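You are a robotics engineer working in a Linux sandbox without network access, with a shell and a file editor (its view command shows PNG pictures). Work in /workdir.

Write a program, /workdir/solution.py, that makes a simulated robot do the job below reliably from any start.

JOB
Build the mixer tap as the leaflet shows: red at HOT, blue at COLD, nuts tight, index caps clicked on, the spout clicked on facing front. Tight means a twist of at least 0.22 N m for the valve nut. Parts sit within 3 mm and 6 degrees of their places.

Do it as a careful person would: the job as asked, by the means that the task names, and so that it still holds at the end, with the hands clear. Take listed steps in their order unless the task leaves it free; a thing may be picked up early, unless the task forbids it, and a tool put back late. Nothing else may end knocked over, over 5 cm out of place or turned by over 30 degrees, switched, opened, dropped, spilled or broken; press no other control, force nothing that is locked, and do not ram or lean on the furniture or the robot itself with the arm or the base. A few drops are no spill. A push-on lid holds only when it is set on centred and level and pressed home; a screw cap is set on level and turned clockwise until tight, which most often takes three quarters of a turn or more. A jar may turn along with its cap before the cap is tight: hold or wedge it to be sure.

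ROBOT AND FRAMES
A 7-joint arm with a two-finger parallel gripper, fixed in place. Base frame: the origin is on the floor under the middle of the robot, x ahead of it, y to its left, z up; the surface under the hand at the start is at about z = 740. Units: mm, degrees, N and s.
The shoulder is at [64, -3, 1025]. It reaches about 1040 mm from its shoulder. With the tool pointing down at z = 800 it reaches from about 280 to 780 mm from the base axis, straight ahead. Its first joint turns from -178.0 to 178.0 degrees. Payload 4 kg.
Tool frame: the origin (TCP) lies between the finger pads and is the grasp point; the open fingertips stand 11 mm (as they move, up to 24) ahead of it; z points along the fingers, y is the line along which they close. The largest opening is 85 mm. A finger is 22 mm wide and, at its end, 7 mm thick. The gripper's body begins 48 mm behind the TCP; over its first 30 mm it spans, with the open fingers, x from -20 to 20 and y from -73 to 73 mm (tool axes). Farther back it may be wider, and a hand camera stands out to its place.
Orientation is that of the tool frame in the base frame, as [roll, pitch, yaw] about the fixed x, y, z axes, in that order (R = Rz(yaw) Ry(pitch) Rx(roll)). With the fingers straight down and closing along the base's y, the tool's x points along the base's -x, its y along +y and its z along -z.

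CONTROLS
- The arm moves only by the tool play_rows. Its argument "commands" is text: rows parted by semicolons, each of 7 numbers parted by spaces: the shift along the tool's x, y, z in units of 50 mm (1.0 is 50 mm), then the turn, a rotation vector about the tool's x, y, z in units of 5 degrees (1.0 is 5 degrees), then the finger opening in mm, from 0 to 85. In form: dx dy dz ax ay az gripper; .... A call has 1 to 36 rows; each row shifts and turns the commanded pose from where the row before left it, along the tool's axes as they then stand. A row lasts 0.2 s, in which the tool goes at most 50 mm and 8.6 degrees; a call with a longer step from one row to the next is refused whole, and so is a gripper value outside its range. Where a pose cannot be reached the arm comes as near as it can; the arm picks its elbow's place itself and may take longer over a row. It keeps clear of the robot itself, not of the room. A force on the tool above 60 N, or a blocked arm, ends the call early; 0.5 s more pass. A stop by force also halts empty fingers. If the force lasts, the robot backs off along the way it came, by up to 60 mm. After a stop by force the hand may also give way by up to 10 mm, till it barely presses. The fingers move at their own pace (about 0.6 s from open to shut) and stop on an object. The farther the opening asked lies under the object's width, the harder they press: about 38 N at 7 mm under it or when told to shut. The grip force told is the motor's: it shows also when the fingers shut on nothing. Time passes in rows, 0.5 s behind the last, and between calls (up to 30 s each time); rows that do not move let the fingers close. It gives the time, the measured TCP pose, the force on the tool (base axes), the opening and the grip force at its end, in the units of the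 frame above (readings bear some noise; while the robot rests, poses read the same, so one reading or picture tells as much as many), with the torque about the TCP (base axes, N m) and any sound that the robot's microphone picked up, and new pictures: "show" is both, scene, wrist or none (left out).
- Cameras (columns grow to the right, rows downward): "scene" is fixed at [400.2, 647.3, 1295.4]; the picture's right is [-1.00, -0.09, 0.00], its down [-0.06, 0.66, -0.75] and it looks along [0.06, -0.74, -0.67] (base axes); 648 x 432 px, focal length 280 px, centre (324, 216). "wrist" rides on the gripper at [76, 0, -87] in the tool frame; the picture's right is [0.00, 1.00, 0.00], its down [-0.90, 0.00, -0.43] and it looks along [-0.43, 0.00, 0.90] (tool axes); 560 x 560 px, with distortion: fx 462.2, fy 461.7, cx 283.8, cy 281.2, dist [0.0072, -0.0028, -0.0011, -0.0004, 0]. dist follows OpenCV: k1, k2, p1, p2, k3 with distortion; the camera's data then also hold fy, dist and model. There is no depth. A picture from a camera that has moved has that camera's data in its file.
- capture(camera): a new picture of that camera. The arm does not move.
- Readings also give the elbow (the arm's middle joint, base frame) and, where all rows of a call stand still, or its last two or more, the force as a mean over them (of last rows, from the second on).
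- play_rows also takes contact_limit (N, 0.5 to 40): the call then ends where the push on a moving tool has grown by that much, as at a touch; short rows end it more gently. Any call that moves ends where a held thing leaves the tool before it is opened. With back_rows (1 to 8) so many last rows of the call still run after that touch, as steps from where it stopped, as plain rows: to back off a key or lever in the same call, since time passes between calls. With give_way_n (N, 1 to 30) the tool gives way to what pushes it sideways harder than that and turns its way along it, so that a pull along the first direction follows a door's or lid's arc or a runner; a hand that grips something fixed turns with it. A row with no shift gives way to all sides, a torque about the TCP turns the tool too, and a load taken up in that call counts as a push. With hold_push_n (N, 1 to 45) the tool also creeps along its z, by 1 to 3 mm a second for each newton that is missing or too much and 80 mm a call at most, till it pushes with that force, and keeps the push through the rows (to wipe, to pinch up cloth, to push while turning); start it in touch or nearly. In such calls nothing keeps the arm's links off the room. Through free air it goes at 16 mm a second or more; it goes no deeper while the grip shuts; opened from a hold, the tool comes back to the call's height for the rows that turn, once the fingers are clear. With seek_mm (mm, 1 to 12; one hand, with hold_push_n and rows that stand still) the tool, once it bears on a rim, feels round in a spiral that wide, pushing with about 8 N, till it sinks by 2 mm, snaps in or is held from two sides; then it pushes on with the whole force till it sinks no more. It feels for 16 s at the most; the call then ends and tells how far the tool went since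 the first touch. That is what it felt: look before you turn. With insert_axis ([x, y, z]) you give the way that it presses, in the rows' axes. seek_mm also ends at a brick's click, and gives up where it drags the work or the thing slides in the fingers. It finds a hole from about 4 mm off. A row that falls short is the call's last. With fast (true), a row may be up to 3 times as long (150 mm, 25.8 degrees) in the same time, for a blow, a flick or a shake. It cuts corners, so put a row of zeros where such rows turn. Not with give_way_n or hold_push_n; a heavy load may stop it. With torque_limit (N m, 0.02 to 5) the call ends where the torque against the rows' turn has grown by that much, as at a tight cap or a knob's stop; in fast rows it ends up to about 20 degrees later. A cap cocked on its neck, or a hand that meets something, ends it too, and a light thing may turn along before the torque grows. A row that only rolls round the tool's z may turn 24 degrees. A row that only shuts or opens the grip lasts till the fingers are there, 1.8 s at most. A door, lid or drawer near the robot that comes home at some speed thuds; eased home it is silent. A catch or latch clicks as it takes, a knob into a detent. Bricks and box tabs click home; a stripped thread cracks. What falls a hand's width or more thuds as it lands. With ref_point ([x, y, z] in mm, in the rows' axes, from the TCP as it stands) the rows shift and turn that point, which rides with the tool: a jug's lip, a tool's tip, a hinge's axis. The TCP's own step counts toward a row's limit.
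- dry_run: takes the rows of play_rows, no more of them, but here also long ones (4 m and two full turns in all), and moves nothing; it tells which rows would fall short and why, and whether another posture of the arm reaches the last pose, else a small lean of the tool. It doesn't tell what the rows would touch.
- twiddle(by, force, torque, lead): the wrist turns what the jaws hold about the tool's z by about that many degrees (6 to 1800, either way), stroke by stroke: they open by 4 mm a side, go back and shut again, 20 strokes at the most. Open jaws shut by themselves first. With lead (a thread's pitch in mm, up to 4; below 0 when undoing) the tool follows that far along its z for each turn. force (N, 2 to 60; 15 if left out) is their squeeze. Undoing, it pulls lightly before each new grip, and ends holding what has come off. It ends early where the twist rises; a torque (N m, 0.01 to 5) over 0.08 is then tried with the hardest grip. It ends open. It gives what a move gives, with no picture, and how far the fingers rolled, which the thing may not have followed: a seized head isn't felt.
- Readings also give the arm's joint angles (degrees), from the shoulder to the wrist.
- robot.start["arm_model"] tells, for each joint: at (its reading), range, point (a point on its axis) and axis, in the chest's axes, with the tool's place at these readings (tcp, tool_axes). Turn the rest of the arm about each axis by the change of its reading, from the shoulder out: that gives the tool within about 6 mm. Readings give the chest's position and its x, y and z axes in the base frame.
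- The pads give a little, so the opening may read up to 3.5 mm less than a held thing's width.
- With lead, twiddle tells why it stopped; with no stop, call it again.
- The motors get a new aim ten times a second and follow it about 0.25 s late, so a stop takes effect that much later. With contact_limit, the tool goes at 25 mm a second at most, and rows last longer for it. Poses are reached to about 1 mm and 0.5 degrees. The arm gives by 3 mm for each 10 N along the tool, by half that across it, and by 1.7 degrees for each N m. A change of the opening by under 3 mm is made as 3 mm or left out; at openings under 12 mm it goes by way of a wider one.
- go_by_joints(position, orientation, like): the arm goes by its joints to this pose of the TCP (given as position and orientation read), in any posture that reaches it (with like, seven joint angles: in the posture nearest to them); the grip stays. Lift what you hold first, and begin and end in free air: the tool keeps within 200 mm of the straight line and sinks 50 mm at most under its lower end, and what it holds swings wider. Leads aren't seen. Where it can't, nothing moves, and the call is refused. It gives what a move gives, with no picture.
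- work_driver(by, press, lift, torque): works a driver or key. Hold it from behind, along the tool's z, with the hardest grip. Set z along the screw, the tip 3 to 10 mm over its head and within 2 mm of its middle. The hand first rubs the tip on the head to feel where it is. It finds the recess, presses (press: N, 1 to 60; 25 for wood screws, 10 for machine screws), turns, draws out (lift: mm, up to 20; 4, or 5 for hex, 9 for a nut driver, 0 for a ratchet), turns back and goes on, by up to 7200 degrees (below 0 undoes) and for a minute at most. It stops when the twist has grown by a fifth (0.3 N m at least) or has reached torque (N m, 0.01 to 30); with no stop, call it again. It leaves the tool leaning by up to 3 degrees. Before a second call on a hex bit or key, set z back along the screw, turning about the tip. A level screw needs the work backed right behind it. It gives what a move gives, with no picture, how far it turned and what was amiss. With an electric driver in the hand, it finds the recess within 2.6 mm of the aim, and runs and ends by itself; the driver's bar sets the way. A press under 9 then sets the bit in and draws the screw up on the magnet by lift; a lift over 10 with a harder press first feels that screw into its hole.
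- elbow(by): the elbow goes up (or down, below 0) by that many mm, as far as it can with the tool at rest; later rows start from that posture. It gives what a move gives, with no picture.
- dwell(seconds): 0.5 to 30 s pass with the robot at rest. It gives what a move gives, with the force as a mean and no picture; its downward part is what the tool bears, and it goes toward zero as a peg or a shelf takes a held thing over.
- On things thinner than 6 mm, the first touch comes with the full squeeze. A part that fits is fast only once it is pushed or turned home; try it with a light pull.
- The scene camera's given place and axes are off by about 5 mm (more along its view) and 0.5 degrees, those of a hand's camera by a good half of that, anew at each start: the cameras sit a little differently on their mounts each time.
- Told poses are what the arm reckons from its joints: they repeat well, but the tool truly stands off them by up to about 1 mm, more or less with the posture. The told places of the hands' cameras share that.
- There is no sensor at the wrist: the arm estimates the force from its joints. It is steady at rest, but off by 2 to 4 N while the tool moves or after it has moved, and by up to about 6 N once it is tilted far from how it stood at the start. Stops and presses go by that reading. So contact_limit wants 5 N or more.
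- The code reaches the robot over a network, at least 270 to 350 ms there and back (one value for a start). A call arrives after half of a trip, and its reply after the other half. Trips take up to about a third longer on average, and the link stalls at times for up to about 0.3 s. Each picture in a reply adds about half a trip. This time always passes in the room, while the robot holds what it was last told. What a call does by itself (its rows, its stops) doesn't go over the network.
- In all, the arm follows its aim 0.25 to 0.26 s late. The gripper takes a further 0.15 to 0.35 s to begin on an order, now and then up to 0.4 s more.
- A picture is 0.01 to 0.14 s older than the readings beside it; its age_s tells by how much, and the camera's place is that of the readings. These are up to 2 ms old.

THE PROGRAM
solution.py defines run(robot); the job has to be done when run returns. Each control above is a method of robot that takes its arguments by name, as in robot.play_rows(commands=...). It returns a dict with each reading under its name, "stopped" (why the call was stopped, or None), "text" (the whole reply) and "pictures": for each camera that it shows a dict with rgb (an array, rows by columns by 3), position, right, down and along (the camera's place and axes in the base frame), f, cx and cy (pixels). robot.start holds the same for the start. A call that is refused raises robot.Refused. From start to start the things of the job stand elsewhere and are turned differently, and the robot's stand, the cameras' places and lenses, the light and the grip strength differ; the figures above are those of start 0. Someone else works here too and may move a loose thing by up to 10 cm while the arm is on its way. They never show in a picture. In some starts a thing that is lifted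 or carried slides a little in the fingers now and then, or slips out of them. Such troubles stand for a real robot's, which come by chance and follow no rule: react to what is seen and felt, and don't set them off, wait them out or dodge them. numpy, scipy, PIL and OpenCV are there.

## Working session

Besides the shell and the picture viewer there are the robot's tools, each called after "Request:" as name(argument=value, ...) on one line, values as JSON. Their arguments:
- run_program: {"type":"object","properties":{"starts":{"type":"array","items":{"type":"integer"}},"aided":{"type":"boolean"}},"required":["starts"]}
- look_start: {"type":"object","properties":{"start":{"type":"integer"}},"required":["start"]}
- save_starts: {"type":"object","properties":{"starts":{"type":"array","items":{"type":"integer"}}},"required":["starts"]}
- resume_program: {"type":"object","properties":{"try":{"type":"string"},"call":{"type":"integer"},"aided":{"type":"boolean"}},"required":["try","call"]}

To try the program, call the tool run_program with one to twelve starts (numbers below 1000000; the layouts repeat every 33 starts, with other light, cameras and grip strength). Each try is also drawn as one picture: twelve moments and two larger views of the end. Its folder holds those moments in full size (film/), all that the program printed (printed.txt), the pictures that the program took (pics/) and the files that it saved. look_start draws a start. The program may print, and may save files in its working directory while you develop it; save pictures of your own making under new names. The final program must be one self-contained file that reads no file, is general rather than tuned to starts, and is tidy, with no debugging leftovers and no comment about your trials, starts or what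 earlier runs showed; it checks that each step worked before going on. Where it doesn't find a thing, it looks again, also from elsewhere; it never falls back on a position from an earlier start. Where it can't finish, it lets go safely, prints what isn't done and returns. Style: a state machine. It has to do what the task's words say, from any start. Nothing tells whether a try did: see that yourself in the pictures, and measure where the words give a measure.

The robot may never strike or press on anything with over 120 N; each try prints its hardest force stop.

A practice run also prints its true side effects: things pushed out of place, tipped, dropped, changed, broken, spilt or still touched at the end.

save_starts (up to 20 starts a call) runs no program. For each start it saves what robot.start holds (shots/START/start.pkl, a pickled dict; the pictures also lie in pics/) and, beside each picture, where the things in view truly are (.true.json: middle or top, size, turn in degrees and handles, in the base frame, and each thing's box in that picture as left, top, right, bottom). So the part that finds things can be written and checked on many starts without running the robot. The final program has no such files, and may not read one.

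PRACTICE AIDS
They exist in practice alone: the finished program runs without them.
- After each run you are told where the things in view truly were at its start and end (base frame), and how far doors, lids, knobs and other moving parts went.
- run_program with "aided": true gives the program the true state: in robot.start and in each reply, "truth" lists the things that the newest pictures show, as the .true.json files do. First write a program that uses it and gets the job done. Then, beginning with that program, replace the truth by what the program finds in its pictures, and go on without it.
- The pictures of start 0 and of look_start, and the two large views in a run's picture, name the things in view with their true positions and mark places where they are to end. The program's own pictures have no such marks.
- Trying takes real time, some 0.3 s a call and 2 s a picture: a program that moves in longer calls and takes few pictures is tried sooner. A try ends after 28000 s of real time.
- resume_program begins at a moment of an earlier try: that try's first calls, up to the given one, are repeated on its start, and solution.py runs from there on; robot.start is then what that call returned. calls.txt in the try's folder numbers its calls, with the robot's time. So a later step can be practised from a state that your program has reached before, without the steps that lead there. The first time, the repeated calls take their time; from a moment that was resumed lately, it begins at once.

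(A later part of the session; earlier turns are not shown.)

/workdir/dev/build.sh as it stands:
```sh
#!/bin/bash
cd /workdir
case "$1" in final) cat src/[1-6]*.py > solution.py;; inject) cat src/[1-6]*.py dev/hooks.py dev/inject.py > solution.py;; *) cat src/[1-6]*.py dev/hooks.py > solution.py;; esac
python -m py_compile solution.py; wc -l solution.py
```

Request:
run_program(starts=[3,22,6,32,10,15,27,19])

```text
start 3: the program ran to its end; ended at 456 s after 162 calls; force stops 0; side effects: none; picture: runs/055_start3/film.png
truly, at the start (base frame, mm): red valve middle [725.0, 232.0, 771.0], turned -68.0 degrees; valve shroud middle [686.0, 91.0, 753.0], turned 38.0 degrees; cross handle middle [436.0, 100.0, 750.0], turned 149.0 degrees; blue valve middle [738.0, -179.0, 771.0], turned 77.0 degrees; valve shroud middle [421.0, 10.0, 753.0], turned 159.0 degrees; cross handle middle [629.0, -274.0, 750.0], turned 68.0 degrees; bearing ring middle [493.0, 359.0, 744.0], turned -134.0 degrees; spout collar middle [729.0, -341.0, 747.0], turned -12.0 degrees; valve nut middle [554.0, 223.0, 748.0], turned -93.0 degrees; red index cap middle [607.0, 238.0, 747.0], turned -113.0 degrees; valve nut middle [556.0, -185.0, 748.0], turned -79.0 degrees; blue index cap middle [663.0, -195.0, 747.0], turned 99.0 degrees; swan neck spout middle [725.0, -46.0, 838.0], turned 180.0 degrees
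truly, at the end (base frame, mm): red valve middle [725.0, 232.0, 771.0], turned -68.0 degrees; valve shroud middle [686.0, 91.0, 753.0], turned 38.0 degrees; cross handle middle [436.0, 100.0, 750.0], turned 149.0 degrees; blue valve middle [738.0, -179.0, 771.0], turned 77.0 degrees; valve shroud middle [421.0, 10.0, 753.0], turned 159.0 degrees; cross handle middle [629.0, -274.0, 750.0], turned 68.0 degrees; spout collar middle [600.0, 20.0, 815.0], turned 17.0 degrees; valve nut middle [554.0, 223.0, 748.0], turned -93.0 degrees; red index cap middle [607.0, 238.0, 747.0], turned -113.0 degrees; valve nut middle [556.0, -185.0, 748.0], turned -79.0 degrees; blue index cap middle [663.0, -195.0, 747.0], turned 99.0 degrees; swan neck spout middle [541.0, 20.0, 908.0], turned -90.0 degrees
calls 162 sim 455.9 real 336 0 calls 162 sim 455.9 real 336

start 22: the program ran to its end; ended at 571 s after 190 calls; force stops 0; side effects: none; picture: runs/055_start22/film.png
truly, at the start (base frame, mm): red valve middle [434.0, 25.0, 771.0], turned -114.0 degrees; valve shroud middle [701.0, 226.0, 753.0], turned 115.0 degrees; cross handle middle [719.0, 89.0, 750.0], turned -161.0 degrees; blue valve middle [555.0, -335.0, 771.0], turned -133.0 degrees; valve shroud middle [705.0, -257.0, 753.0], turned 129.0 degrees; cross handle middle [474.0, -123.0, 750.0], turned -148.0 degrees; bearing ring middle [688.0, 321.0, 744.0], turned 175.0 degrees; spout collar middle [817.0, -142.0, 747.0], turned -118.0 degrees; valve nut middle [579.0, 225.0, 748.0], turned -98.0 degrees; red index cap middle [522.0, 248.0, 747.0], turned -97.0 degrees; valve nut middle [601.0, -173.0, 748.0], turned -94.0 degrees; blue index cap middle [448.0, -247.0, 747.0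], turned -106.0 degrees; swan neck spout middle [725.0, -46.0, 838.0], turned 180.0 degrees
truly, at the end (base frame, mm): red valve middle [434.0, 25.0, 771.0], turned -114.0 degrees; valve shroud middle [701.0, 226.0, 753.0], turned 115.0 degrees; cross handle middle [719.0, 89.0, 750.0], turned -161.0 degrees; blue valve middle [555.0, -335.0, 771.0], turned -133.0 degrees; valve shroud middle [705.0, -257.0, 753.0], turned 129.0 degrees; cross handle middle [474.0, -123.0, 750.0], turned -148.0 degrees; spout collar middle [601.0, 20.0, 815.0], turned -104.0 degrees; valve nut middle [579.0, 225.0, 748.0], turned -98.0 degrees; red index cap middle [522.0, 248.0, 747.0], turned -97.0 degrees; valve nut middle [601.0, -173.0, 748.0], turned -94.0 degrees; blue index cap middle [448.0, -247.0, 747.0], turned -106.0 degrees; swan neck spout middle [541.0, 20.0, 908.0], turned -90.0 degrees
calls 190 sim 570.9 real 399 0 calls 190 sim 570.9 real 399

start 6: the program ran to its end; ended at 4834 s after 1521 calls; force stops 0; side effects: none; picture: runs/055_start6/film.png
truly, at the start (base frame, mm): red valve middle [279.0, -645.0, 771.0], turned -46.0 degrees; valve shroud middle [223.0, -446.0, 753.0], turned 120.0 degrees; cross handle middle [48.0, -428.0, 750.0], turned 14.0 degrees; blue valve middle [24.0, -339.0, 771.0], turned 94.0 degrees; valve shroud middle [-25.0, -779.0, 753.0], turned 53.0 degrees; cross handle middle [-146.0, -723.0, 750.0], turned -157.0 degrees; bearing ring middle [474.0, -688.0, 744.0], turned 171.0 degrees; spout collar middle [-255.0, -513.0, 747.0], turned -58.0 degrees; valve nut middle [331.0, -493.0, 748.0], turned 5.0 degrees; red index cap middle [394.0, -438.0, 747.0], turned 117.0 degrees; valve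 nut middle [-88.0, -461.0, 748.0], turned -163.0 degrees; blue index cap middle [-155.0, -525.0, 747.0], turned 160.0 degrees; swan neck spout middle [54.0, -675.0, 838.0], turned 90.0 degrees
truly, at the end (base frame, mm): red valve middle [279.0, -645.0, 771.0], turned -46.0 degrees; valve shroud middle [223.0, -446.0, 753.0], turned 120.0 degrees; cross handle middle [48.0, -428.0, 750.0], turned 14.0 degrees; blue valve middle [24.0, -339.0, 771.0], turned 94.0 degrees; valve shroud middle [-25.0, -779.0, 753.0], turned 53.0 degrees; cross handle middle [-146.0, -723.0, 750.0], turned -157.0 degrees; spout collar middle [120.0, -549.0, 815.0], turned -21.0 degrees; valve nut middle [331.0, -493.0, 748.0], turned 5.0 degrees; red index cap middle [394.0, -438.0, 747.0], turned 117.0 degrees; valve nut middle [-88.0, -461.0, 748.0], turned -163.0 degrees; blue index cap middle [-155.0, -525.0, 747.0], turned 160.0 degrees; swan neck spout middle [107.0, -475.0, 913.0], turned -180.0 degrees
Not done: spout (middle) 1 calls 1521 sim 4833.7 real 4989

start 32: the program ran to its end; ended at 570 s after 192 calls; force stops 0; side effects: none; picture: runs/055_start32/film.png
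truly, at the start (base frame, mm): red valve middle [106.0, -684.0, 771.0], turned 86.0 degrees; valve shroud middle [214.0, -671.0, 753.0], turned 9.0 degrees; cross handle middle [224.0, -357.0, 750.0], turned 165.0 degrees; blue valve middle [167.0, -443.0, 771.0], turned 52.0 degrees; valve shroud middle [-76.0, -448.0, 753.0], turned -93.0 degrees; cross handle middle [-262.0, -401.0, 750.0], turned 81.0 degrees; bearing ring middle [305.0, -656.0, 744.0], turned 138.0 degrees; spout collar middle [10.0, -459.0, 747.0], turned -180.0 degrees; valve nut middle [297.0, -589.0, 748.0], turned -158.0 degrees; red index cap middle [367.0, -530.0, 747.0], turned 13.0 degrees; valve nut middle [-168.0, -647.0, 748.0], turned -79.0 degrees; blue index cap middle [-191.0, -447.0, 747.0], turned 120.0 degrees; swan neck spout middle [4.0, -675.0, 838.0], turned 90.0 degrees
truly, at the end (base frame, mm): red valve middle [106.0, -684.0, 771.0], turned 86.0 degrees; valve shroud middle [214.0, -671.0, 753.0], turned 9.0 degrees; cross handle middle [224.0, -357.0, 750.0], turned 165.0 degrees; blue valve middle [167.0, -443.0, 771.0], turned 52.0 degrees; valve shroud middle [-76.0, -448.0, 753.0], turned -93.0 degrees; cross handle middle [-262.0, -401.0, 750.0], turned 81.0 degrees; spout collar middle [70.0, -551.0, 815.0], turned -172.0 degrees; valve nut middle [297.0, -589.0, 748.0], turned -158.0 degrees; red index cap middle [367.0, -530.0, 747.0], turned 13.0 degrees; valve nut middle [-168.0, -647.0, 748.0], turned -79.0 degrees; blue index cap middle [-191.0, -447.0, 747.0], turned 120.0 degrees; swan neck spout middle [70.0, -491.0, 908.0], turned -180.0 degrees
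calls 192 sim 570.2 real 395 0 calls 192 sim 570.2 real 395

start 10: the program ran to its end; ended at 547 s after 185 calls; force stops 0; side effects: none; picture: runs/055_start10/film.png
truly, at the start (base frame, mm): red valve middle [678.0, -173.0, 771.0], turned -65.0 degrees; valve shroud middle [443.0, 212.0, 753.0], turned 152.0 degrees; cross handle middle [373.0, 85.0, 750.0], turned 49.0 degrees; blue valve middle [359.0, -42.0, 771.0], turned 120.0 degrees; valve shroud middle [753.0, -340.0, 753.0], turned -156.0 degrees; cross handle middle [651.0, -287.0, 750.0], turned -48.0 degrees; bearing ring middle [604.0, 342.0, 744.0], turned 175.0 degrees; spout collar middle [418.0, -342.0, 747.0], turned 129.0 degrees; valve nut middle [575.0, 234.0, 748.0], turned -165.0 degrees; red index cap middle [501.0, 317.0, 747.0], turned -2.0 degrees; valve nut middle [477.0, -185.0, 748.0], turned -111.0 degrees; blue index cap middle [392.0, -133.0, 747.0], turned -79.0 degrees; swan neck spout middle [675.0, -46.0, 838.0], turned 180.0 degrees
truly, at the end (base frame, mm): red valve middle [678.0, -173.0, 771.0], turned -65.0 degrees; valve shroud middle [443.0, 212.0, 753.0], turned 152.0 degrees; cross handle middle [373.0, 85.0, 750.0], turned 49.0 degrees; blue valve middle [359.0, -42.0, 771.0], turned 120.0 degrees; valve shroud middle [753.0, -340.0, 753.0], turned -156.0 degrees; cross handle middle [651.0, -287.0, 750.0], turned -48.0 degrees; spout collar middle [550.0, 20.0, 815.0], turned 175.0 degrees; valve nut middle [575.0, 234.0, 748.0], turned -165.0 degrees; valve nut middle [477.0, -185.0, 748.0], turned -111.0 degrees; blue index cap middle [392.0, -133.0, 747.0], turned -79.0 degrees; swan neck spout middle [491.0, 20.0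, 908.0], turned -90.0 degrees; leaflet middle [759.0, 271.0, 873.0], turned -92.0 degrees
calls 184 sim 546.4 real 390 0 calls 184 sim 546.4 real 390

start 15: the program ran to its end; ended at 509 s after 178 calls; force stops 0; side effects: none; picture: runs/055_start15/film.png
truly, at the start (base frame, mm): red valve middle [678.0, 310.0, 771.0], turned -96.0 degrees; valve shroud middle [790.0, 146.0, 753.0], turned 146.0 degrees; cross handle middle [603.0, 296.0, 750.0], turned 109.0 degrees; blue valve middle [505.0, -45.0, 771.0], turned -42.0 degrees; valve shroud middle [486.0, -156.0, 753.0], turned 28.0 degrees; cross handle middle [592.0, -370.0, 750.0], turned 63.0 degrees; bearing ring middle [767.0, 39.0, 744.0], turned -157.0 degrees; spout collar middle [912.0, -224.0, 747.0], turned 156.0 degrees; valve nut middle [649.0, 167.0, 748.0], turned -77.0 degrees; red index cap middle [583.0, 178.0, 747.0], turned -111.0 degrees; valve nut middle [689.0, -256.0, 748.0], turned -148.0 degrees; blue index cap middle [658.0, -321.0, 747.0], turned -75.0 degrees; swan neck spout middle [775.0, -96.0, 838.0], turned -180.0 degrees
truly, at the end (base frame, mm): red valve middle [678.0, 310.0, 771.0], turned -96.0 degrees; valve shroud middle [790.0, 146.0, 753.0], turned 146.0 degrees; cross handle middle [603.0, 296.0, 750.0], turned 109.0 degrees; blue valve middle [505.0, -45.0, 771.0], turned -42.0 degrees; valve shroud middle [486.0, -156.0, 753.0], turned 28.0 degrees; cross handle middle [592.0, -370.0, 750.0], turned 63.0 degrees; spout collar middle [651.0, -30.0, 815.0], turned 161.0 degrees; valve nut middle [649.0, 167.0, 748.0], turned -77.0 degrees; red index cap middle [583.0, 178.0, 747.0], turned -111.0 degrees; valve nut middle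 [689.0, -256.0, 748.0], turned -148.0 degrees; blue index cap middle [658.0, -321.0, 747.0], turned -75.0 degrees; swan neck spout middle [591.0, -30.0, 908.0], turned -90.0 degrees
calls 178 sim 508.8 real 345 0 calls 178 sim 508.8 real 345

start 27: the program ran to its end; ended at 568 s after 194 calls; force stops 0; side effects: none; picture: runs/055_start27/film.png
truly, at the start (base frame, mm): red valve middle [627.0, 337.0, 771.0], turned 14.0 degrees; valve shroud middle [391.0, 115.0, 753.0], turned -54.0 degrees; cross handle middle [485.0, 95.0, 750.0], turned -154.0 degrees; blue valve middle [470.0, -298.0, 771.0], turned -65.0 degrees; valve shroud middle [843.0, 26.0, 753.0], turned -51.0 degrees; cross handle middle [907.0, -246.0, 750.0], turned -52.0 degrees; bearing ring middle [696.0, 84.0, 744.0], turned 85.0 degrees; spout collar middle [491.0, -166.0, 747.0], turned -137.0 degrees; valve nut middle [516.0, 202.0, 748.0], turned -113.0 degrees; red index cap middle [608.0, 234.0, 747.0], turned 145.0 degrees; valve nut middle [632.0, -207.0, 748.0], turned -99.0 degrees; blue index cap middle [666.0, -282.0, 747.0], turned -72.0 degrees; swan neck spout middle [725.0, -46.0, 838.0], turned 180.0 degrees
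truly, at the end (base frame, mm): red valve middle [627.0, 337.0, 771.0], turned 14.0 degrees; valve shroud middle [391.0, 115.0, 753.0], turned -54.0 degrees; cross handle middle [485.0, 95.0, 750.0], turned -154.0 degrees; blue valve middle [470.0, -298.0, 771.0], turned -65.0 degrees; valve shroud middle [843.0, 26.0, 753.0], turned -51.0 degrees; cross handle middle [907.0, -246.0, 750.0], turned -52.0 degrees; spout collar middle [601.0, 19.0, 815.0], turned -114.0 degrees; valve nut middle [516.0, 202.0, 748.0], turned -113.0 degrees; red index cap middle [608.0, 234.0, 747.0], turned 145.0 degrees; valve nut middle [632.0, -207.0, 748.0], turned -99.0 degrees; swan neck spout middle [541.0, 20.0, 908.0], turned -90.0 degrees
calls 194 sim 568.3 real 391 0 calls 194 sim 568.3 real 391

start 19: the program ran to its end; ended at 899 s after 301 calls; force stops 0; side effects: none; picture: runs/055_start19/film.png
truly, at the start (base frame, mm): red valve middle [653.0, 303.0, 771.0], turned -117.0 degrees; valve shroud middle [652.0, 137.0, 753.0], turned -176.0 degrees; cross handle middle [424.0, 339.0, 750.0], turned 12.0 degrees; blue valve middle [669.0, -250.0, 771.0], turned -35.0 degrees; valve shroud middle [843.0, -95.0, 753.0], turned -79.0 degrees; cross handle middle [380.0, -213.0, 750.0], turned 144.0 degrees; bearing ring middle [444.0, 61.0, 744.0], turned 114.0 degrees; spout collar middle [828.0, 8.0, 747.0], turned 148.0 degrees; valve nut middle [670.0, 205.0, 748.0], turned -105.0 degrees; red index cap middle [513.0, 330.0, 747.0], turned -18.0 degrees; valve nut middle [652.0, -130.0, 748.0], turned -68.0 degrees; blue index cap middle [517.0, -173.0, 747.0], turned 102.0 degrees; swan neck spout middle [675.0, 4.0, 838.0],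 turned 180.0 degrees
truly, at the end (base frame, mm): red valve middle [653.0, 303.0, 771.0], turned -117.0 degrees; valve shroud middle [652.0, 137.0, 753.0], turned -176.0 degrees; cross handle middle [424.0, 339.0, 750.0], turned 12.0 degrees; blue valve middle [669.0, -250.0, 771.0], turned -35.0 degrees; valve shroud middle [843.0, -95.0, 753.0], turned -79.0 degrees; cross handle middle [380.0, -213.0, 750.0], turned 144.0 degrees; spout collar middle [549.0, 70.0, 815.0], turned 136.0 degrees; valve nut middle [670.0, 205.0, 748.0], turned -105.0 degrees; red index cap middle [513.0, 330.0, 747.0], turned -18.0 degrees; valve nut middle [652.0, -130.0, 748.0], turned -68.0 degrees; blue index cap middle [517.0, -173.0, 747.0], turned 102.0 degrees; swan neck spout middle [491.0, 70.0, 908.0], turned -90.0 degrees
calls 301 sim 898.9 real 650 0 calls 301 sim 898.9 real 650
```

```bash
cd /workdir; for s in 3 22 32 10 15 27 19; do echo "== $s"; sed -n '/^FIT spout middle/,$p' runs/055_start$s/log.txt | grep -v "^   " | grep -v -E "^(WITHDRAW|SETBACK)" | cut -c1-90 | sed 's/ spout middle//' | paste -sd'|' | cut -c1-700; done; echo; sed -n '/^FIT spout middle/,$p' runs/055_start6/log.txt | head -40 | cut -c1-220
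```

```text
== 3
FIT|INJECT offset -12.7|RELEASE|CHECK_SPOUT|AIM|CHECK_SPOUT|ADVANCE|FINISH 
== 22
FIT|INJECT offset -22.6|COUNT_SETBACK it went down beside the spigot|SET_DOWN|EXAMINE|COUNT_SETBACK it cannot be fitted from where it lies, at a tilt of 92 degrees|PICK_UP|CARRY|FIT|RELEASE|CHECK_SPOUT|AIM|CHECK_SPOUT|ADVANCE|FINISH 
== 32
FIT|INJECT offset -27.1|COUNT_SETBACK it went down beside the spigot|SET_DOWN|EXAMINE|COUNT_SETBACK it cannot be fitted from where it lies, at a tilt of 92 degrees|PICK_UP|CARRY|FIT|RELEASE|CHECK_SPOUT|AIM|CHECK_SPOUT|ADVANCE|FINISH 
== 10
FIT|INJECT offset -26.6|COUNT_SETBACK it went down beside the spigot|SET_DOWN|REFUSED go_by_joints it found no way there; nothing moved|EXAMINE|COUNT_SETBACK it cannot be fitted from where it lies, at a tilt of 92 degrees|PICK_UP|CARRY|FIT|RELEASE|CHECK_SPOUT|AIM|CHECK_SPOUT|ADVANCE|FINISH 
== 15
FIT|INJECT offset 12.0|RELEASE|CHECK_SPOUT|AIM|CHECK_SPOUT|AIM|CHECK_SPOUT|ADVANCE|FINISH 
== 27
FIT|INJECT offset -24.4|COUNT_SETBACK it went down beside the spigot|SET_DOWN|EXAMINE|COUNT_SETBACK it cannot be fitted from where it lies, at a tilt of 92 degrees|PICK_UP|CARRY|FIT|RELEASE|CHECK_SPOUT|AIM|CHECK_SPOUT|ADVANCE|FINISH 
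== 19
FIT|INJECT offset -26.2|COUNT_SETBACK it went down beside the spigot|SET_DOWN|EXAMINE|COUNT_SETBACK it cannot be fitted from where it lies, at a tilt of 92 degrees|PICK_UP|COUNT_SETBACK it slipped out of the fingers|SEARCH|EXAMINE|COUNT_SETBACK it cannot be fitted from where it lies, at a tilt of 92 degrees|PICK_UP|CARRY|FIT|RELEASE|CHECK_SPOUT|AIM|CHECK_SPOUT|ADVANCE|FINISH 

FIT spout middle
INJECT offset 14.3
   #116 play t286  aim [118.9, -549.0, 950.4] at [104.6, -548.6, 948.3] [180.0, -49.8, 0.0] F [2.1, 0.4, -0.3] T [-0.03, 0.53, 0.01] g 19.6 q3 -91 
   #117 play t290 {'contact_limit': 10.0} aim [104.7, -549.0, 948.8] at [104.6, -549.4, 919.4] [180.0, -49.7, -0.1] F [0.2, -0.9, 2.5] T [0.11, 0.61, 0.31] g 19.6 q3 -89 stopped in row 19: TOUCH
   #118 play t297 {'hold_push_n': 10, 'seek_mm': 5, 'insert_axis': [-0.766044443118978, 0.0, 0.6427876096865394]} aim [104.7, -549.0, 919.4] at [108.3, -546.7, 910.0] [178.6, -50.9, 1.4] F [-0.5, -0.2, 1.1] T [0.27, 0.23
   #119 play t299 {'contact_limit': 10.0} aim [108.3, -546.7, 910.0] at [108.2, -546.6, 909.9] [178.5, -50.9, 1.4] F [0.1, -0.7, 1.1] T [0.21, 0.2, 0.14] g 19.6 q3 -89 stopped in row 5: TOUCH
   #120 play t302 {'contact_limit': 10.0} aim [108.3, -546.7, 909.8] at [108.7, -548.7, 910.2] [179.8, -50.7, 0.6] F [1.8, 2.1, 1.2] T [0.1, 0.17, 0.13] g 19.6 q3 -88 stopped in row 8: TOUCH
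   #121 play t303  aim [108.3, -548.7, 909.8] at [108.3, -547.7, 910.0] [178.5, -51.1, 1.5] F [3.1, -0.9, 0.8] T [0.12, 0.27, 0.27] g 19.6 q3 -88 
RELEASE spout middle
   #122 play t304  aim [108.3, -546.7, 909.8] at [108.2, -547.5, 910.1] [178.4, -51.1, 1.6] F [2.9, -1.6, 1.2] T [0.08, 0.27, 0.29] g 19.6 q3 -88 
   #123 play t306  aim [108.3, -546.7, 910.0] at [108.1, -547.5, 910.1] [178.7, -50.6, 1.4] F [1.4, 0.3, 1.3] T [0.18, 0.43, 0.23] g 33.6 q3 -88 
   #124 play t309  aim [108.3, -546.7, 910.0] at [50.6, -546.6, 957.3] [178.7, -50.6, 1.4] F [2.1, -0.7, 0.1] T [0.27, 0.26, 0.21] g 33.6 q3 -90 
CHECK_SPOUT spout middle
   #125 play t311  aim [50.1, -546.3, 957.3] at [50.7, -546.5, 957.2] [178.7, -50.6, 1.4] F [2.1, -0.7, 0.2] T [0.27, 0.27, 0.21] g 84.8 q3 -90 
   #126 play t319 {'contact_limit': 14.0} aim [50.1, -546.3, 957.3] at [51.0, -548.0, 1125.6] [178.6, -50.6, 1.5] F [0.6, -0.2, 1.4] T [0.14, 0.34, 0.1] g 84.8 q3 -94 
   #127 go_b t325  aim [240.6, -446.8, 962.4] at [240.6, -447.2, 962.8] [168.2, 10.9, -64.8] F [0.7, 0.3, -0.3] T [-0.05, 0.08, -0.04] g 84.8 q3 -44 
   #128 go_b t331  aim [223.9, -400.9, 1075.0] at [223.8, -400.2, 1075.0] [179.9, -55.4, -139.9] F [2.6, 0.5, -1.8] T [-0.3, 0.32, -0.1] g 84.8 q3 2 
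   #129 capture 32
   #130 go_b t339  aim [103.2, -261.6, 967.9] at [102.8, -261.7, 967.8] [-175.1, 22.8, -84.3] F [0.6, -1.1, 0.8] T [0.33, 0.0, -0.06] g 84.8 q3 3 
   #131 go_b t346  aim [14.7, -400.8, 1075.0] at [15.0, -400.5, 1074.9] [-179.6, -55.1, -40.2] F [3.9, -1.0, -0.7] T [0.1, 0.45, -0.01] g 84.8 q3 5 
   #132 capture 33
SETBACK spout middle it is not on the tap
COUNT_SETBACK spout middle it is not on the tap
WITHDRAW spout middle
   #133 play t348  aim [14.7, -400.8, 1075.0] at [15.1, -400.5, 1074.8] [-179.6, -55.1, -40.3] F [3.8, -1.1, -0.8] T [0.1, 0.43, 0.0] g 84.8 q3 5 
SEARCH spout middle
   #134 play t349  aim [14.7, -400.8, 1075.0] at [15.1, -400.5, 1074.8] [-179.6, -55.1, -40.3] F [3.9, -1.0, -0.8] T [0.09, 0.44, -0.01] g 84.8 q3 5 
   #135 go_b t354  aim [-12.6, -412.2, 964.0] at [-12.8, -412.5, 963.8] [-176.5, -23.7, -72.8] F [1.5, -0.1, 0.2] T [-0.04, 0.32, 0.0] g 84.8 q3 7 
   #136 go_b t358  aim [54.3, -534.0, 1028.2] at [54.6, -533.9, 1028.2] [179.8, -46.2, -90.4] F [1.4, 0.1, -1.2] T [-0.29, 0.19, -0.06] g 84.8 q3 3 
   #137 capture 34
   #138 play t360  aim [54.3, -534.0, 1028.2] at [54.4, -533.8, 1028.1] [179.8, -46.2, -90.5] F [1.2, 0.0, -1.2] T [-0.28, 0.19, -0.06] g 84.8 q3 3 
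   #139 go_b t363  aim [429.0, -400.6, 1078.8] at [429.0, -400.4, 1078.9] [179.9, -25.7, -47.4] F [-0.4, -0.7, 0.7] T [0.14, 0.01, 0.18] g 84.8 q3 -2 
   #140 capture 35
   #141 go_b t366  aim [218.5, -392.2, 1078.8] at [217.5, -392.4, 1079.4] [179.9, -25.5, -68.1] F [1.8, -0.7, 1.6] T [0.03, 0.46, 0.03] g 84.8 q3 8 
   #142 capture 36
   #143 go_b t369  aim [11.8, -405.3, 1080.0] at [11.5, -405.9, 1080.6] [180.0, -22.4, -96.7] F [2.6, -0.7, -1.0] T [0.03, 0.33, -0.03] g 84.8 q3 10 
   #144 capture 37
   #145 go_b t372  aim [-192.7, -390.1, 1078.8] at [-192.8, -390.2, 1078.5] [-179.8, -25.4, -122.8] F [1.1, 0.2, 0.1] T [-0.16, 0.1, 0.07] g 84.8 q3 5 
   #146 capture 38
   #147 go_b t376  aim [-201.4, -667.2, 1078.8] at [-201.6, -667.3, 1077.8] [-180.0, -25.2, -111.6] F [2.4, 0.6, -0.7] T [-0.29, 0.42, 0.09] g 84.8 q3 3 
```

View /workdir/runs/055_start6/film.png

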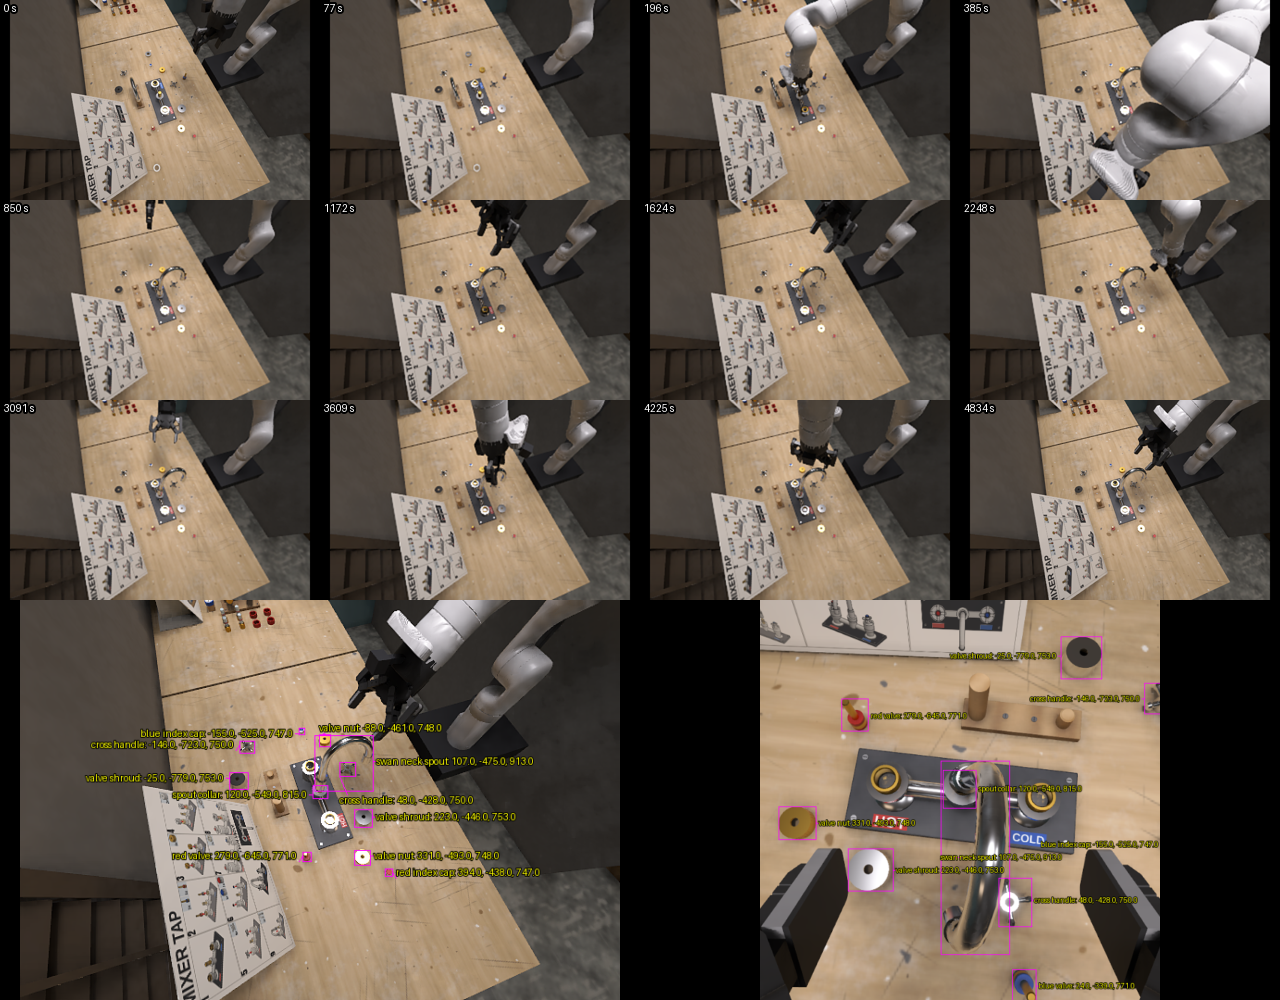

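```bash
cd /workdir; dev/build.sh final; sed -n '/^FIT spout middle/,$p' runs/055_start6/log.txt | grep -v "^   #" | grep -v -E "^(WITHDRAW|SETBACK|SEARCH|EXAMINE)" | cut -c1-170 | head -40; grep -n "def spout_on_tap" -B32 -A16 src/4*.py | cut -d: -f2- | cut -c1-140 | sed 's/^src[^ ]*-[0-9]*-//'
```

```text
2122 solution.py
FIT spout middle
INJECT offset 14.3
RELEASE spout middle
CHECK_SPOUT spout middle
COUNT_SETBACK spout middle it is not on the tap
   suspects []
COUNT_SETBACK spout middle it is nowhere to be seen
   suspects []
COUNT_SETBACK spout middle it is nowhere to be seen
   suspects []
COUNT_SETBACK spout middle it is nowhere to be seen
   suspects []
COUNT_SETBACK spout middle it is nowhere to be seen
   suspects [([202.3, -517.8, 858.2], 137, -0.02)]
   suspects []
COUNT_SETBACK spout middle it is nowhere to be seen
   suspects [([186.0, -535.8, 796.9], 150, -0.02), ([167.3, -552.6, 795.7], 157, -0.03)]
   suspects [([167.3, -552.6, 795.7], 157, -0.03)]
   suspects []
COUNT_SETBACK spout middle it is nowhere to be seen
   suspects [([131.0, -529.2, 869.3], 120, -0.02), ([208.3, -541.1, 800.6], 153, -0.03)]
   suspects [([208.3, -541.1, 800.6], 153, -0.03)]
   suspects []
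COUNT_SETBACK spout middle it is nowhere to be seen
   suspects [([110.3, -530.9, 819.9], 160, -0.01), ([150.7, -543.8, 766.2], 122, -0.02), ([130.5, -549.1, 765.8], 96, -0.04)]
   suspects [([150.7, -543.8, 766.2], 122, -0.02), ([130.5, -549.1, 765.8], 96, -0.04)]
   suspects [([130.5, -549.1, 765.8], 96, -0.04)]
   suspects []
COUNT_SETBACK spout middle it is nowhere to be seen
   suspects [([168.5, -544.9, 781.6], 140, -0.02), ([146.3, -550.4, 764.4], 120, -0.04), ([53.5, -527.2, 844.9], 21, -0.05)]
   suspects [([146.3, -550.4, 764.4], 120, -0.04), ([53.5, -527.2, 844.9], 21, -0.05)]
   suspects [([53.5, -527.2, 844.9], 21, -0.05)]
   suspects []
COUNT_SETBACK spout middle it is nowhere to be seen
   suspects [([109.2, -556.4, 759.4], 98, -0.02), ([94.0, -543.0, 770.2], 118, -0.02), ([176.0, -511.5, 871.0], 119, -0.03)]
   suspects [([94.0, -543.0, 770.2], 118, -0.02), ([176.0, -511.5, 871.0], 119, -0.03)]
   suspects [([176.0, -511.5, 871.0], 119, -0.03)]
   suspects []
COUNT_SETBACK spout middle it is nowhere to be seen
   suspects [([103.0, -535.2, 821.7], 166, -0.02), ([150.2, -550.7, 763.2], 100, -0.04), ([59.6, -464.7, 753.0], 92, -0.05)]

        fits += plain(seeds(tilt, scatter, n), scatter)
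    free = seeds(90, 15, 20000) + seeds(60, 40, 30000) if spout else seeds(90, 50, 12000)
:3]), *guesses], 3)
    fits += askew(Fallen(kind, *best()[1]).lookalikes(), 1.5)
    place, axes = best()[1]
     # there it can only lie flat
, 2])) @ about_y(SPOUT_LYING) @ about_z(180 * (axes[2, 0] > 0))
        fits = plain([(place + matcher.sunk(place, flat) * UP, flat)] * 3)
    return Fallen(kind, *best()[1], best()[0])



    """The best of these upright poses of an outline, improved within about these spreads."""
    matcher = Matcher(points, views)
    poses = matcher.best(*map(np.array, zip(*((thing.place, about_z(thing.yaw)) for thing in things))), 4)
 fit[0])
, 0]), things[0].kind, score)



    """The spout and the board that it stands on, from the spout's foot."""
    corners = [(-25, -25, 0), (25, -25, 0), (25, 145, 0), (-25, 145, 0), (-25, -25, 0)]
    return spout_outline() + circle(1, 3.7, 1, y=40) + circle(1, 3.7, 1, y=80) + chain(corners, 0)



    """The spout on its stand near a guess, or None. Its y axis points to the outlet."""
    spout = fit_upright(stand_outline(), views, [guess], 1.5, 0, 0.5)
    return spout if spout.score > 0.06 else None


239:def spout_on_tap(views, place):
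    """The spout on the tap, or None. Till it has clicked, it sags a little towards its outlet."""
    spout = fit_upright(spout_outline(), views, [Thing(place, yaw) for yaw in range(0, 360, 3)], 1, 1.5, 2, 1)
    return spout if spout.score > 0.015 else None



    """The spout on its stand behind the tap, or None. It looks much the same either way round."""
    places = tap.point([(x, y, STAND_HEIGHT) for x in range(80, 260, 4) for y in range(-300, 301, 4)])
    either_way = [[Thing(place, tap.yaw + side, SPOUT) for place in places] for side in (0, 180)]
:3], views, things, 2, 0, 1)) for things in either_way]
 spout.score, default=None)



    """The leaflet's place, refined on its edges."""
    corners = [(LEAFLET_SLOPE * z, side * LEAFLET_WIDTH / 2, z) for side, z in ((-1, 120), (-1, 0), (1, 0), (1, 120))]
```

```bash
cd /workdir; sed -n '/^class Fallen/,$p' src/46_outline.py | head -190; sed -n 1,40p dev/lib.py | cut -c1-200
```

```text
class Fallen:
    """A part in any posture: the middle of its foot and its axes."""
    kind: Kind
    foot: np.ndarray
    axes: np.ndarray
    score: float = 0.0

    @classmethod
    def like(cls, thing):
        return cls(thing.kind, thing.place, about_z(thing.yaw))

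    @property
    def tilt(self):
        return float(np.degrees(np.arccos(np.clip(self.axes[2, 2], -1, 1))))

    def flipped(self):
        return Fallen(self.kind, self.foot + self.kind.height * self.axes[:, 2], self.axes @ about_y(180), self.score)

    def lookalikes(self):
        """Poses that may be taken for this one: upside down, or the spout turned along its arch."""
        if self.kind is not SPOUT:
            return [(self.flipped().foot, self.flipped().axes)] * 3
        centre = np.array([0, ARCH, RISER])
        turned = [self.axes @ about_z(side) @ about_x(angle) for side in (0, 180) for angle in range(-40, 41, 10)]
        return [(self.foot + (self.axes - axes) @ centre, axes) for axes in turned]

    @property
    def spots(self):
        return self.foot + np.array(outline(self.kind))[:, :3] @ self.axes.T

    @property
    def waist(self):
        return self.foot + self.kind.waist * self.axes[:, 2]


def batches(places, axes, size=400):
    return [(places[k:k + size], axes[k:k + size]) for k in range(0, len(places), size)]


class Matcher:
    """Scores poses of an outline by how well it lies along the edges in some views."""

    def __init__(self, points, views, colour="", ground=lambda points: BENCH):
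        self.points, self.views, self.ground = np.array(points, np.float32), views, ground
        self.fields = [np.dstack([*edge_field(view.light, view.clear, 0.025),
                                  tinted(view.light, colour) * view.clear, view.clear]) for view in views]
        self.blur, self.blurred = None, []

    def score(self, places, axes, blur):
        """Edges found, less a toll on those looked for, as a share of the outline; edges are blurred in mm."""
        table, total = self.points, 0
        if blur != self.blur:
            self.blur, self.blurred = blur, []
            for view, field in zip(self.views, self.fields):
                sigma = blur * view.lens[0, 0] / (view.position[2] - BENCH)
                gain = np.float32([np.hypot(1, sigma)] * 2 + [1, 1])
                self.blurred.append(cv2.GaussianBlur(field, (0, 0), sigma) * gain)
        for view, field in zip(self.views, self.blurred):
            eye = np.einsum("mi,mij->mj", view.position - places, axes).astype(np.float32)
            to_picture = (view.lens @ view.axes @ axes).astype(np.float32).transpose(0, 2, 1)
            rays = table[:, :3] - eye[:, None]
            if table[:, 13].any():
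                rays += table[:, 13:14] * unit(np.cross(table[:, 3:6], rays))
            local, ahead = rays @ to_picture, table[:, 3:6] @ to_picture
            pixels = local[..., :2] / np.maximum(local[..., 2:], 1)
            u, v = np.moveaxis(ahead[..., :2] - pixels * ahead[..., 2:], -1, 0) / np.float32(view.lens[0, 0])
            cosine, sine, tint, clear = np.moveaxis(view.sample(field, pixels), -1, 0)
            length = np.hypot(u, v) + 1e-6
            along = ((v * v - u * u) * cosine - 2 * u * v * sine) / length
            found = np.where(table[:, 14], 2.5 * tint - 0.5 * clear, along)
            facing = np.maximum(unit(eye) @ table[:, 6:9].T, unit(eye) @ table[:, 9:12].T) > table[:, 12]
            total = total + np.mean(facing * (found - 0.25 * length * clear), axis=1)
        return total / len(self.views)

    def best(self, places, axes, count):
        """The poses that score best on blurred edges."""
        scores = [self.score(*batch, 2) for batch in batches(places, axes)]
        return [(places[k], axes[k]) for k in np.argsort(-np.concatenate(scores))[:count]]

    def spots(self, places, axes):
        """Some points of the outline in each of these poses."""
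        return places[..., None, :] + self.points[::3, :3] @ np.swapaxes(axes, -1, -2)

    def sunk(self, places, axes):
        """How far the outline reaches into the ground."""
        spots = self.spots(places, axes)
        girth = np.abs(self.points[::3, 13]) * (np.abs(axes[..., 2:, 2]) < 0.3)     # of its bars, where they lie
        return (self.ground(spots) + girth - spots[..., 2]).max(-1)

    def polish(self, poses, spread):
        """Improves each pose by random steps that shrink; `spread` is three shifts and three turns."""
        middle = self.points[:, :3].mean(0)
        places, axes = map(np.array, zip(*poses))
        for blur, scale in zip(np.repeat([2, 1, 0.3], 6), np.geomspace(1.2, 0.08, 18)):
            shape = len(places), 32, 6
            steps = RANDOM.normal(size=shape) * spread * scale * (RANDOM.random(shape) < 0.6)
            steps[:, 0] = 0
            turns = Rotation.from_rotvec(steps[..., 3:].reshape(-1, 3), degrees=True).as_matrix()
            turned = turns.reshape(-1, 32, 3, 3) @ axes[:, None]
            moved = (places + axes @ middle)[:, None] + steps[..., :3] - turned @ middle
            scores = self.score(moved.reshape(-1, 3), turned.reshape(-1, 3, 3), blur).reshape(-1, 32)
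            scores -= 0.02 * np.maximum(self.sunk(moved, turned) - 1.5, 0)
            best = np.arange(len(places)), scores.argmax(1)
            places, axes = moved[best], turned[best]
        return list(zip(scores[best], zip(places, axes)))


def find_pose(kind, views, near, ground, guesses=()):
    """The pose of a part that covers about this place and rests in any way on the ground."""
    matcher = Matcher(outline(kind), views, kind.colour, ground)
    spots, fits, spout = matcher.points[:, :3], [], kind is SPOUT
    swing = 1.2 if spout else 2.7       # the turn that moves the outline by a millimetre
    toll = 0.045 if spout else 0.025

    def seeds(tilt, scatter, n):
        angles = np.column_stack([RANDOM.uniform(0, 360, n), RANDOM.normal(tilt, scatter, n),
                                  RANDOM.normal(180 * (np.arange(n) % 2), scatter if spout else 360)])
        axes = Rotation.from_euler("ZYZ", angles, degrees=True).as_matrix()
        anchors = RANDOM.choice(spots, n) * (1 if spout else RANDOM.random((n, 1)) ** [1, 1, 0])
        places = near + RANDOM.normal(0, 5, (n, 3)) - np.einsum("mij,mj->mi", axes, anchors)
        places[:, 2] += np.concatenate([matcher.sunk(*batch) for batch in batches(places, axes)])
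        return matcher.best(places, axes, 12 if n > 10000 else 6)

    def even(pose):
        return np.ptp(ground(matcher.spots(*pose))) == 0

    def plain(poses, scatter=0):
        """Fits in a resting posture, which is less likely on uneven ground."""
        spread = [3, 3, 0.1 + 0.4 * spout, scatter, scatter, 3 * swing]
        return [(score - toll * (not even(pose)), pose) for score, pose in matcher.polish(poses, spread)]

    def askew(poses, spread):
        """Free fits, which have to be clearly better."""
        return [(score - toll, pose) for score, pose in matcher.polish(poses, np.repeat([spread, swing * spread], 3))]

    def best():
        return max(fits, key=lambda fit: fit[0])

    for tilt, scatter, n in [(SPOUT_LYING, 0, 20000)] if spout else [(0, 0, 1500), (180, 0, 1500), (92, 2, 15000)]:
        fits += plain(seeds(tilt, scatter, n), scatter)
    free = seeds(90, 15, 20000) + seeds(60, 40, 30000) if spout else seeds(90, 50, 12000)
    fits += askew([*free, *(pose for _, pose in fits[::3]), *guesses], 3)
    fits += askew(Fallen(kind, *best()[1]).lookalikes(), 1.5)
    place, axes = best()[1]
    if spout and abs(axes[2, 0]) > 0.99 and even((place, axes)):     # there it can only lie flat
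        flat = about_z(bearing(axes[:, 2])) @ about_y(SPOUT_LYING) @ about_z(180 * (axes[2, 0] > 0))
        fits = plain([(place + matcher.sunk(place, flat) * UP, flat)] * 3)
    return Fallen(kind, *best()[1], best()[0])


def fit_upright(points, views, things, shift, height, yaw, tilt=0.0):
    """The best of these upright poses of an outline, improved within about these spreads."""
    matcher = Matcher(points, views)
    poses = matcher.best(*map(np.array, zip(*((thing.place, about_z(thing.yaw)) for thing in things))), 4)
    score, (place, axes) = max(matcher.polish(poses, [shift, shift, height, tilt, tilt, yaw]), key=lambda fit: fit[0])
    return Thing(place, bearing(axes[:, 0]), things[0].kind, score)


def stand_outline():
    """The spout and the board that it stands on, from the spout's foot."""
    corners = [(-25, -25, 0), (25, -25, 0), (25, 145, 0), (-25, 145, 0), (-25, -25, 0)]
    return spout_outline() + circle(1, 3.7, 1, y=40) + circle(1, 3.7, 1, y=80) + chain(corners, 0)


def spout_on_stand(views, guess):
    """The spout on its stand near a guess, or None. Its y axis points to the outlet."""
    spout = fit_upright(stand_outline(), views, [guess], 1.5, 0, 0.5)
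    return spout if spout.score > 0.06 else None


def spout_on_tap(views, place):
    """The spout on the tap, or None. Till it has clicked, it sags a little towards its outlet."""
    spout = fit_upright(spout_outline(), views, [Thing(place, yaw) for yaw in range(0, 360, 3)], 1, 1.5, 2, 1)
    return spout if spout.score > 0.015 else None


def find_stand(views, tap):
    """The spout on its stand behind the tap, or None. It looks much the same either way round."""
    places = tap.point([(x, y, STAND_HEIGHT) for x in range(80, 260, 4) for y in range(-300, 301, 4)])
    either_way = [[Thing(place, tap.yaw + side, SPOUT) for place in places] for side in (0, 180)]
    fits = [spout_on_stand(views, fit_upright(stand_outline()[::3], views, things, 2, 0, 1)) for things in either_way]
    return max(filter(None, fits), key=lambda spout: spout.score, default=None)


def fit_leaflet(views, rough):
    """The leaflet's place, refined on its edges."""
    corners = [(LEAFLET_SLOPE * z, side * LEAFLET_WIDTH / 2, z) for side, z in ((-1, 120), (-1, 0), (1, 0), (1, 120))]
    things = [Thing(rough.point([x, y, 0]), rough.yaw + yaw)
              for x in range(-12, 13, 2) for y in range(-15, 16, 3) for yaw in np.arange(-3, 3.1, 0.5)]
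    nearest = sorted(views, key=lambda view: apart(view.middle(), rough.place))[:9]
import sys,glob,pickle,time
exec(''.join(open(f).read() for f in sorted(glob.glob('/workdir/src/[1-5]*.py'))))
def shots(run):
    S=pickle.load(open(glob.glob(f'/workdir/runs/{run}*/shots.pkl')[0],'rb'))
    for x in S: x['pic']['rgb']=cv2.imdecode(x['pic']['rgb'],1)
    return S
def mk(x): return View(x['pic'],x['pose'],x['gap'],x['mount'])
def sheet(ims,name,cols=4,size=None):
    ims=[cv2.resize(i,(size,size),interpolation=cv2.INTER_AREA) if size else i for i in ims]
    while len(ims)%cols: ims.append(ims[0]*0)
    cv2.imwrite(f'/workdir/view/{name}.png',np.vstack([np.hstack(ims[k:k+cols]) for k in range(0,len(ims),cols)])[...,::-1])
KINDS={k.name:k for k in SMALL_KINDS+[SPOUT]}
def cases(runs=('023_start76','023_start78','023_start83','023_start84','023_start85','023_start86','023_start87')):
    out=[]
    for r in runs:
        last=None
        for x in shots(r):
            if isinstance(x['state'],tuple):
                if last!=x['state']: out.append(dict(run=r,kind=KINDS[x['state'][1]],t=x['state'][2],shots=[]))
                last=x['state']; out[-1]['shots'].append(x)
    return out
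def draw(x,kind,place,axes,size=140,h=62):
    v=mk(x); T=np.array(outline(kind),float); eye=(v.position-place)@axes; rays=T[:,:3]-eye
    P=T[:,:3]+T[:,13:14]*unit(np.cross(T[:,3:6],rays)); vis=np.maximum(T[:,6:9]@unit(eye),T[:,9:12]@unit(eye))>T[:,12]
    px=v.project(P@axes.T+place); c=px.mean(0)
    if kind is SPOUT: h=170
    k=size/(2*h); im=cv2.warpAffine(x['pic']['rgb'],np.array([[k,0,size/2-k*c[0]],[0,k,size/2-k*c[1]]]),(size,size),flags=cv2.INTER_CUBIC)
    for q in ((px-c)*k+size/2)[vis&(T[:,14]==0)]: cv2.circle(im,tuple(np.round(q*16).astype(int).tolist()),10,(0,255,0),-1,cv2.LINE_AA,4)
    return im
import json,re
def runpics(run):
    """call number -> picture dict, for a run without hooks"""
    d=glob.glob(f'/workdir/runs/{run}*')[0]+'/'
    caps=[int(l.split()[0]) for l in open(d+'calls.txt') if 'capture' in l]
    pics=sorted(glob.glob(d+'pics/*_wrist.png'),key=lambda p:int(re.findall(r'(\d+)_wrist',p)[0]))[1:]
    return dict(zip(caps,pics))
def loadpic(p,js=None):
    pic=json.load(open(js or p[:-3]+'json')); pic['rgb']=cv2.imread(p)[...,::-1].copy(); return pic
def tool_pose(pic):
    A=np.array([pic[k] for k in ('right','down','along')]); c,s=np.cos(np.radians(CAMERA_LEAN)),np.sin(np.radians(CAMERA_LEAN))
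```

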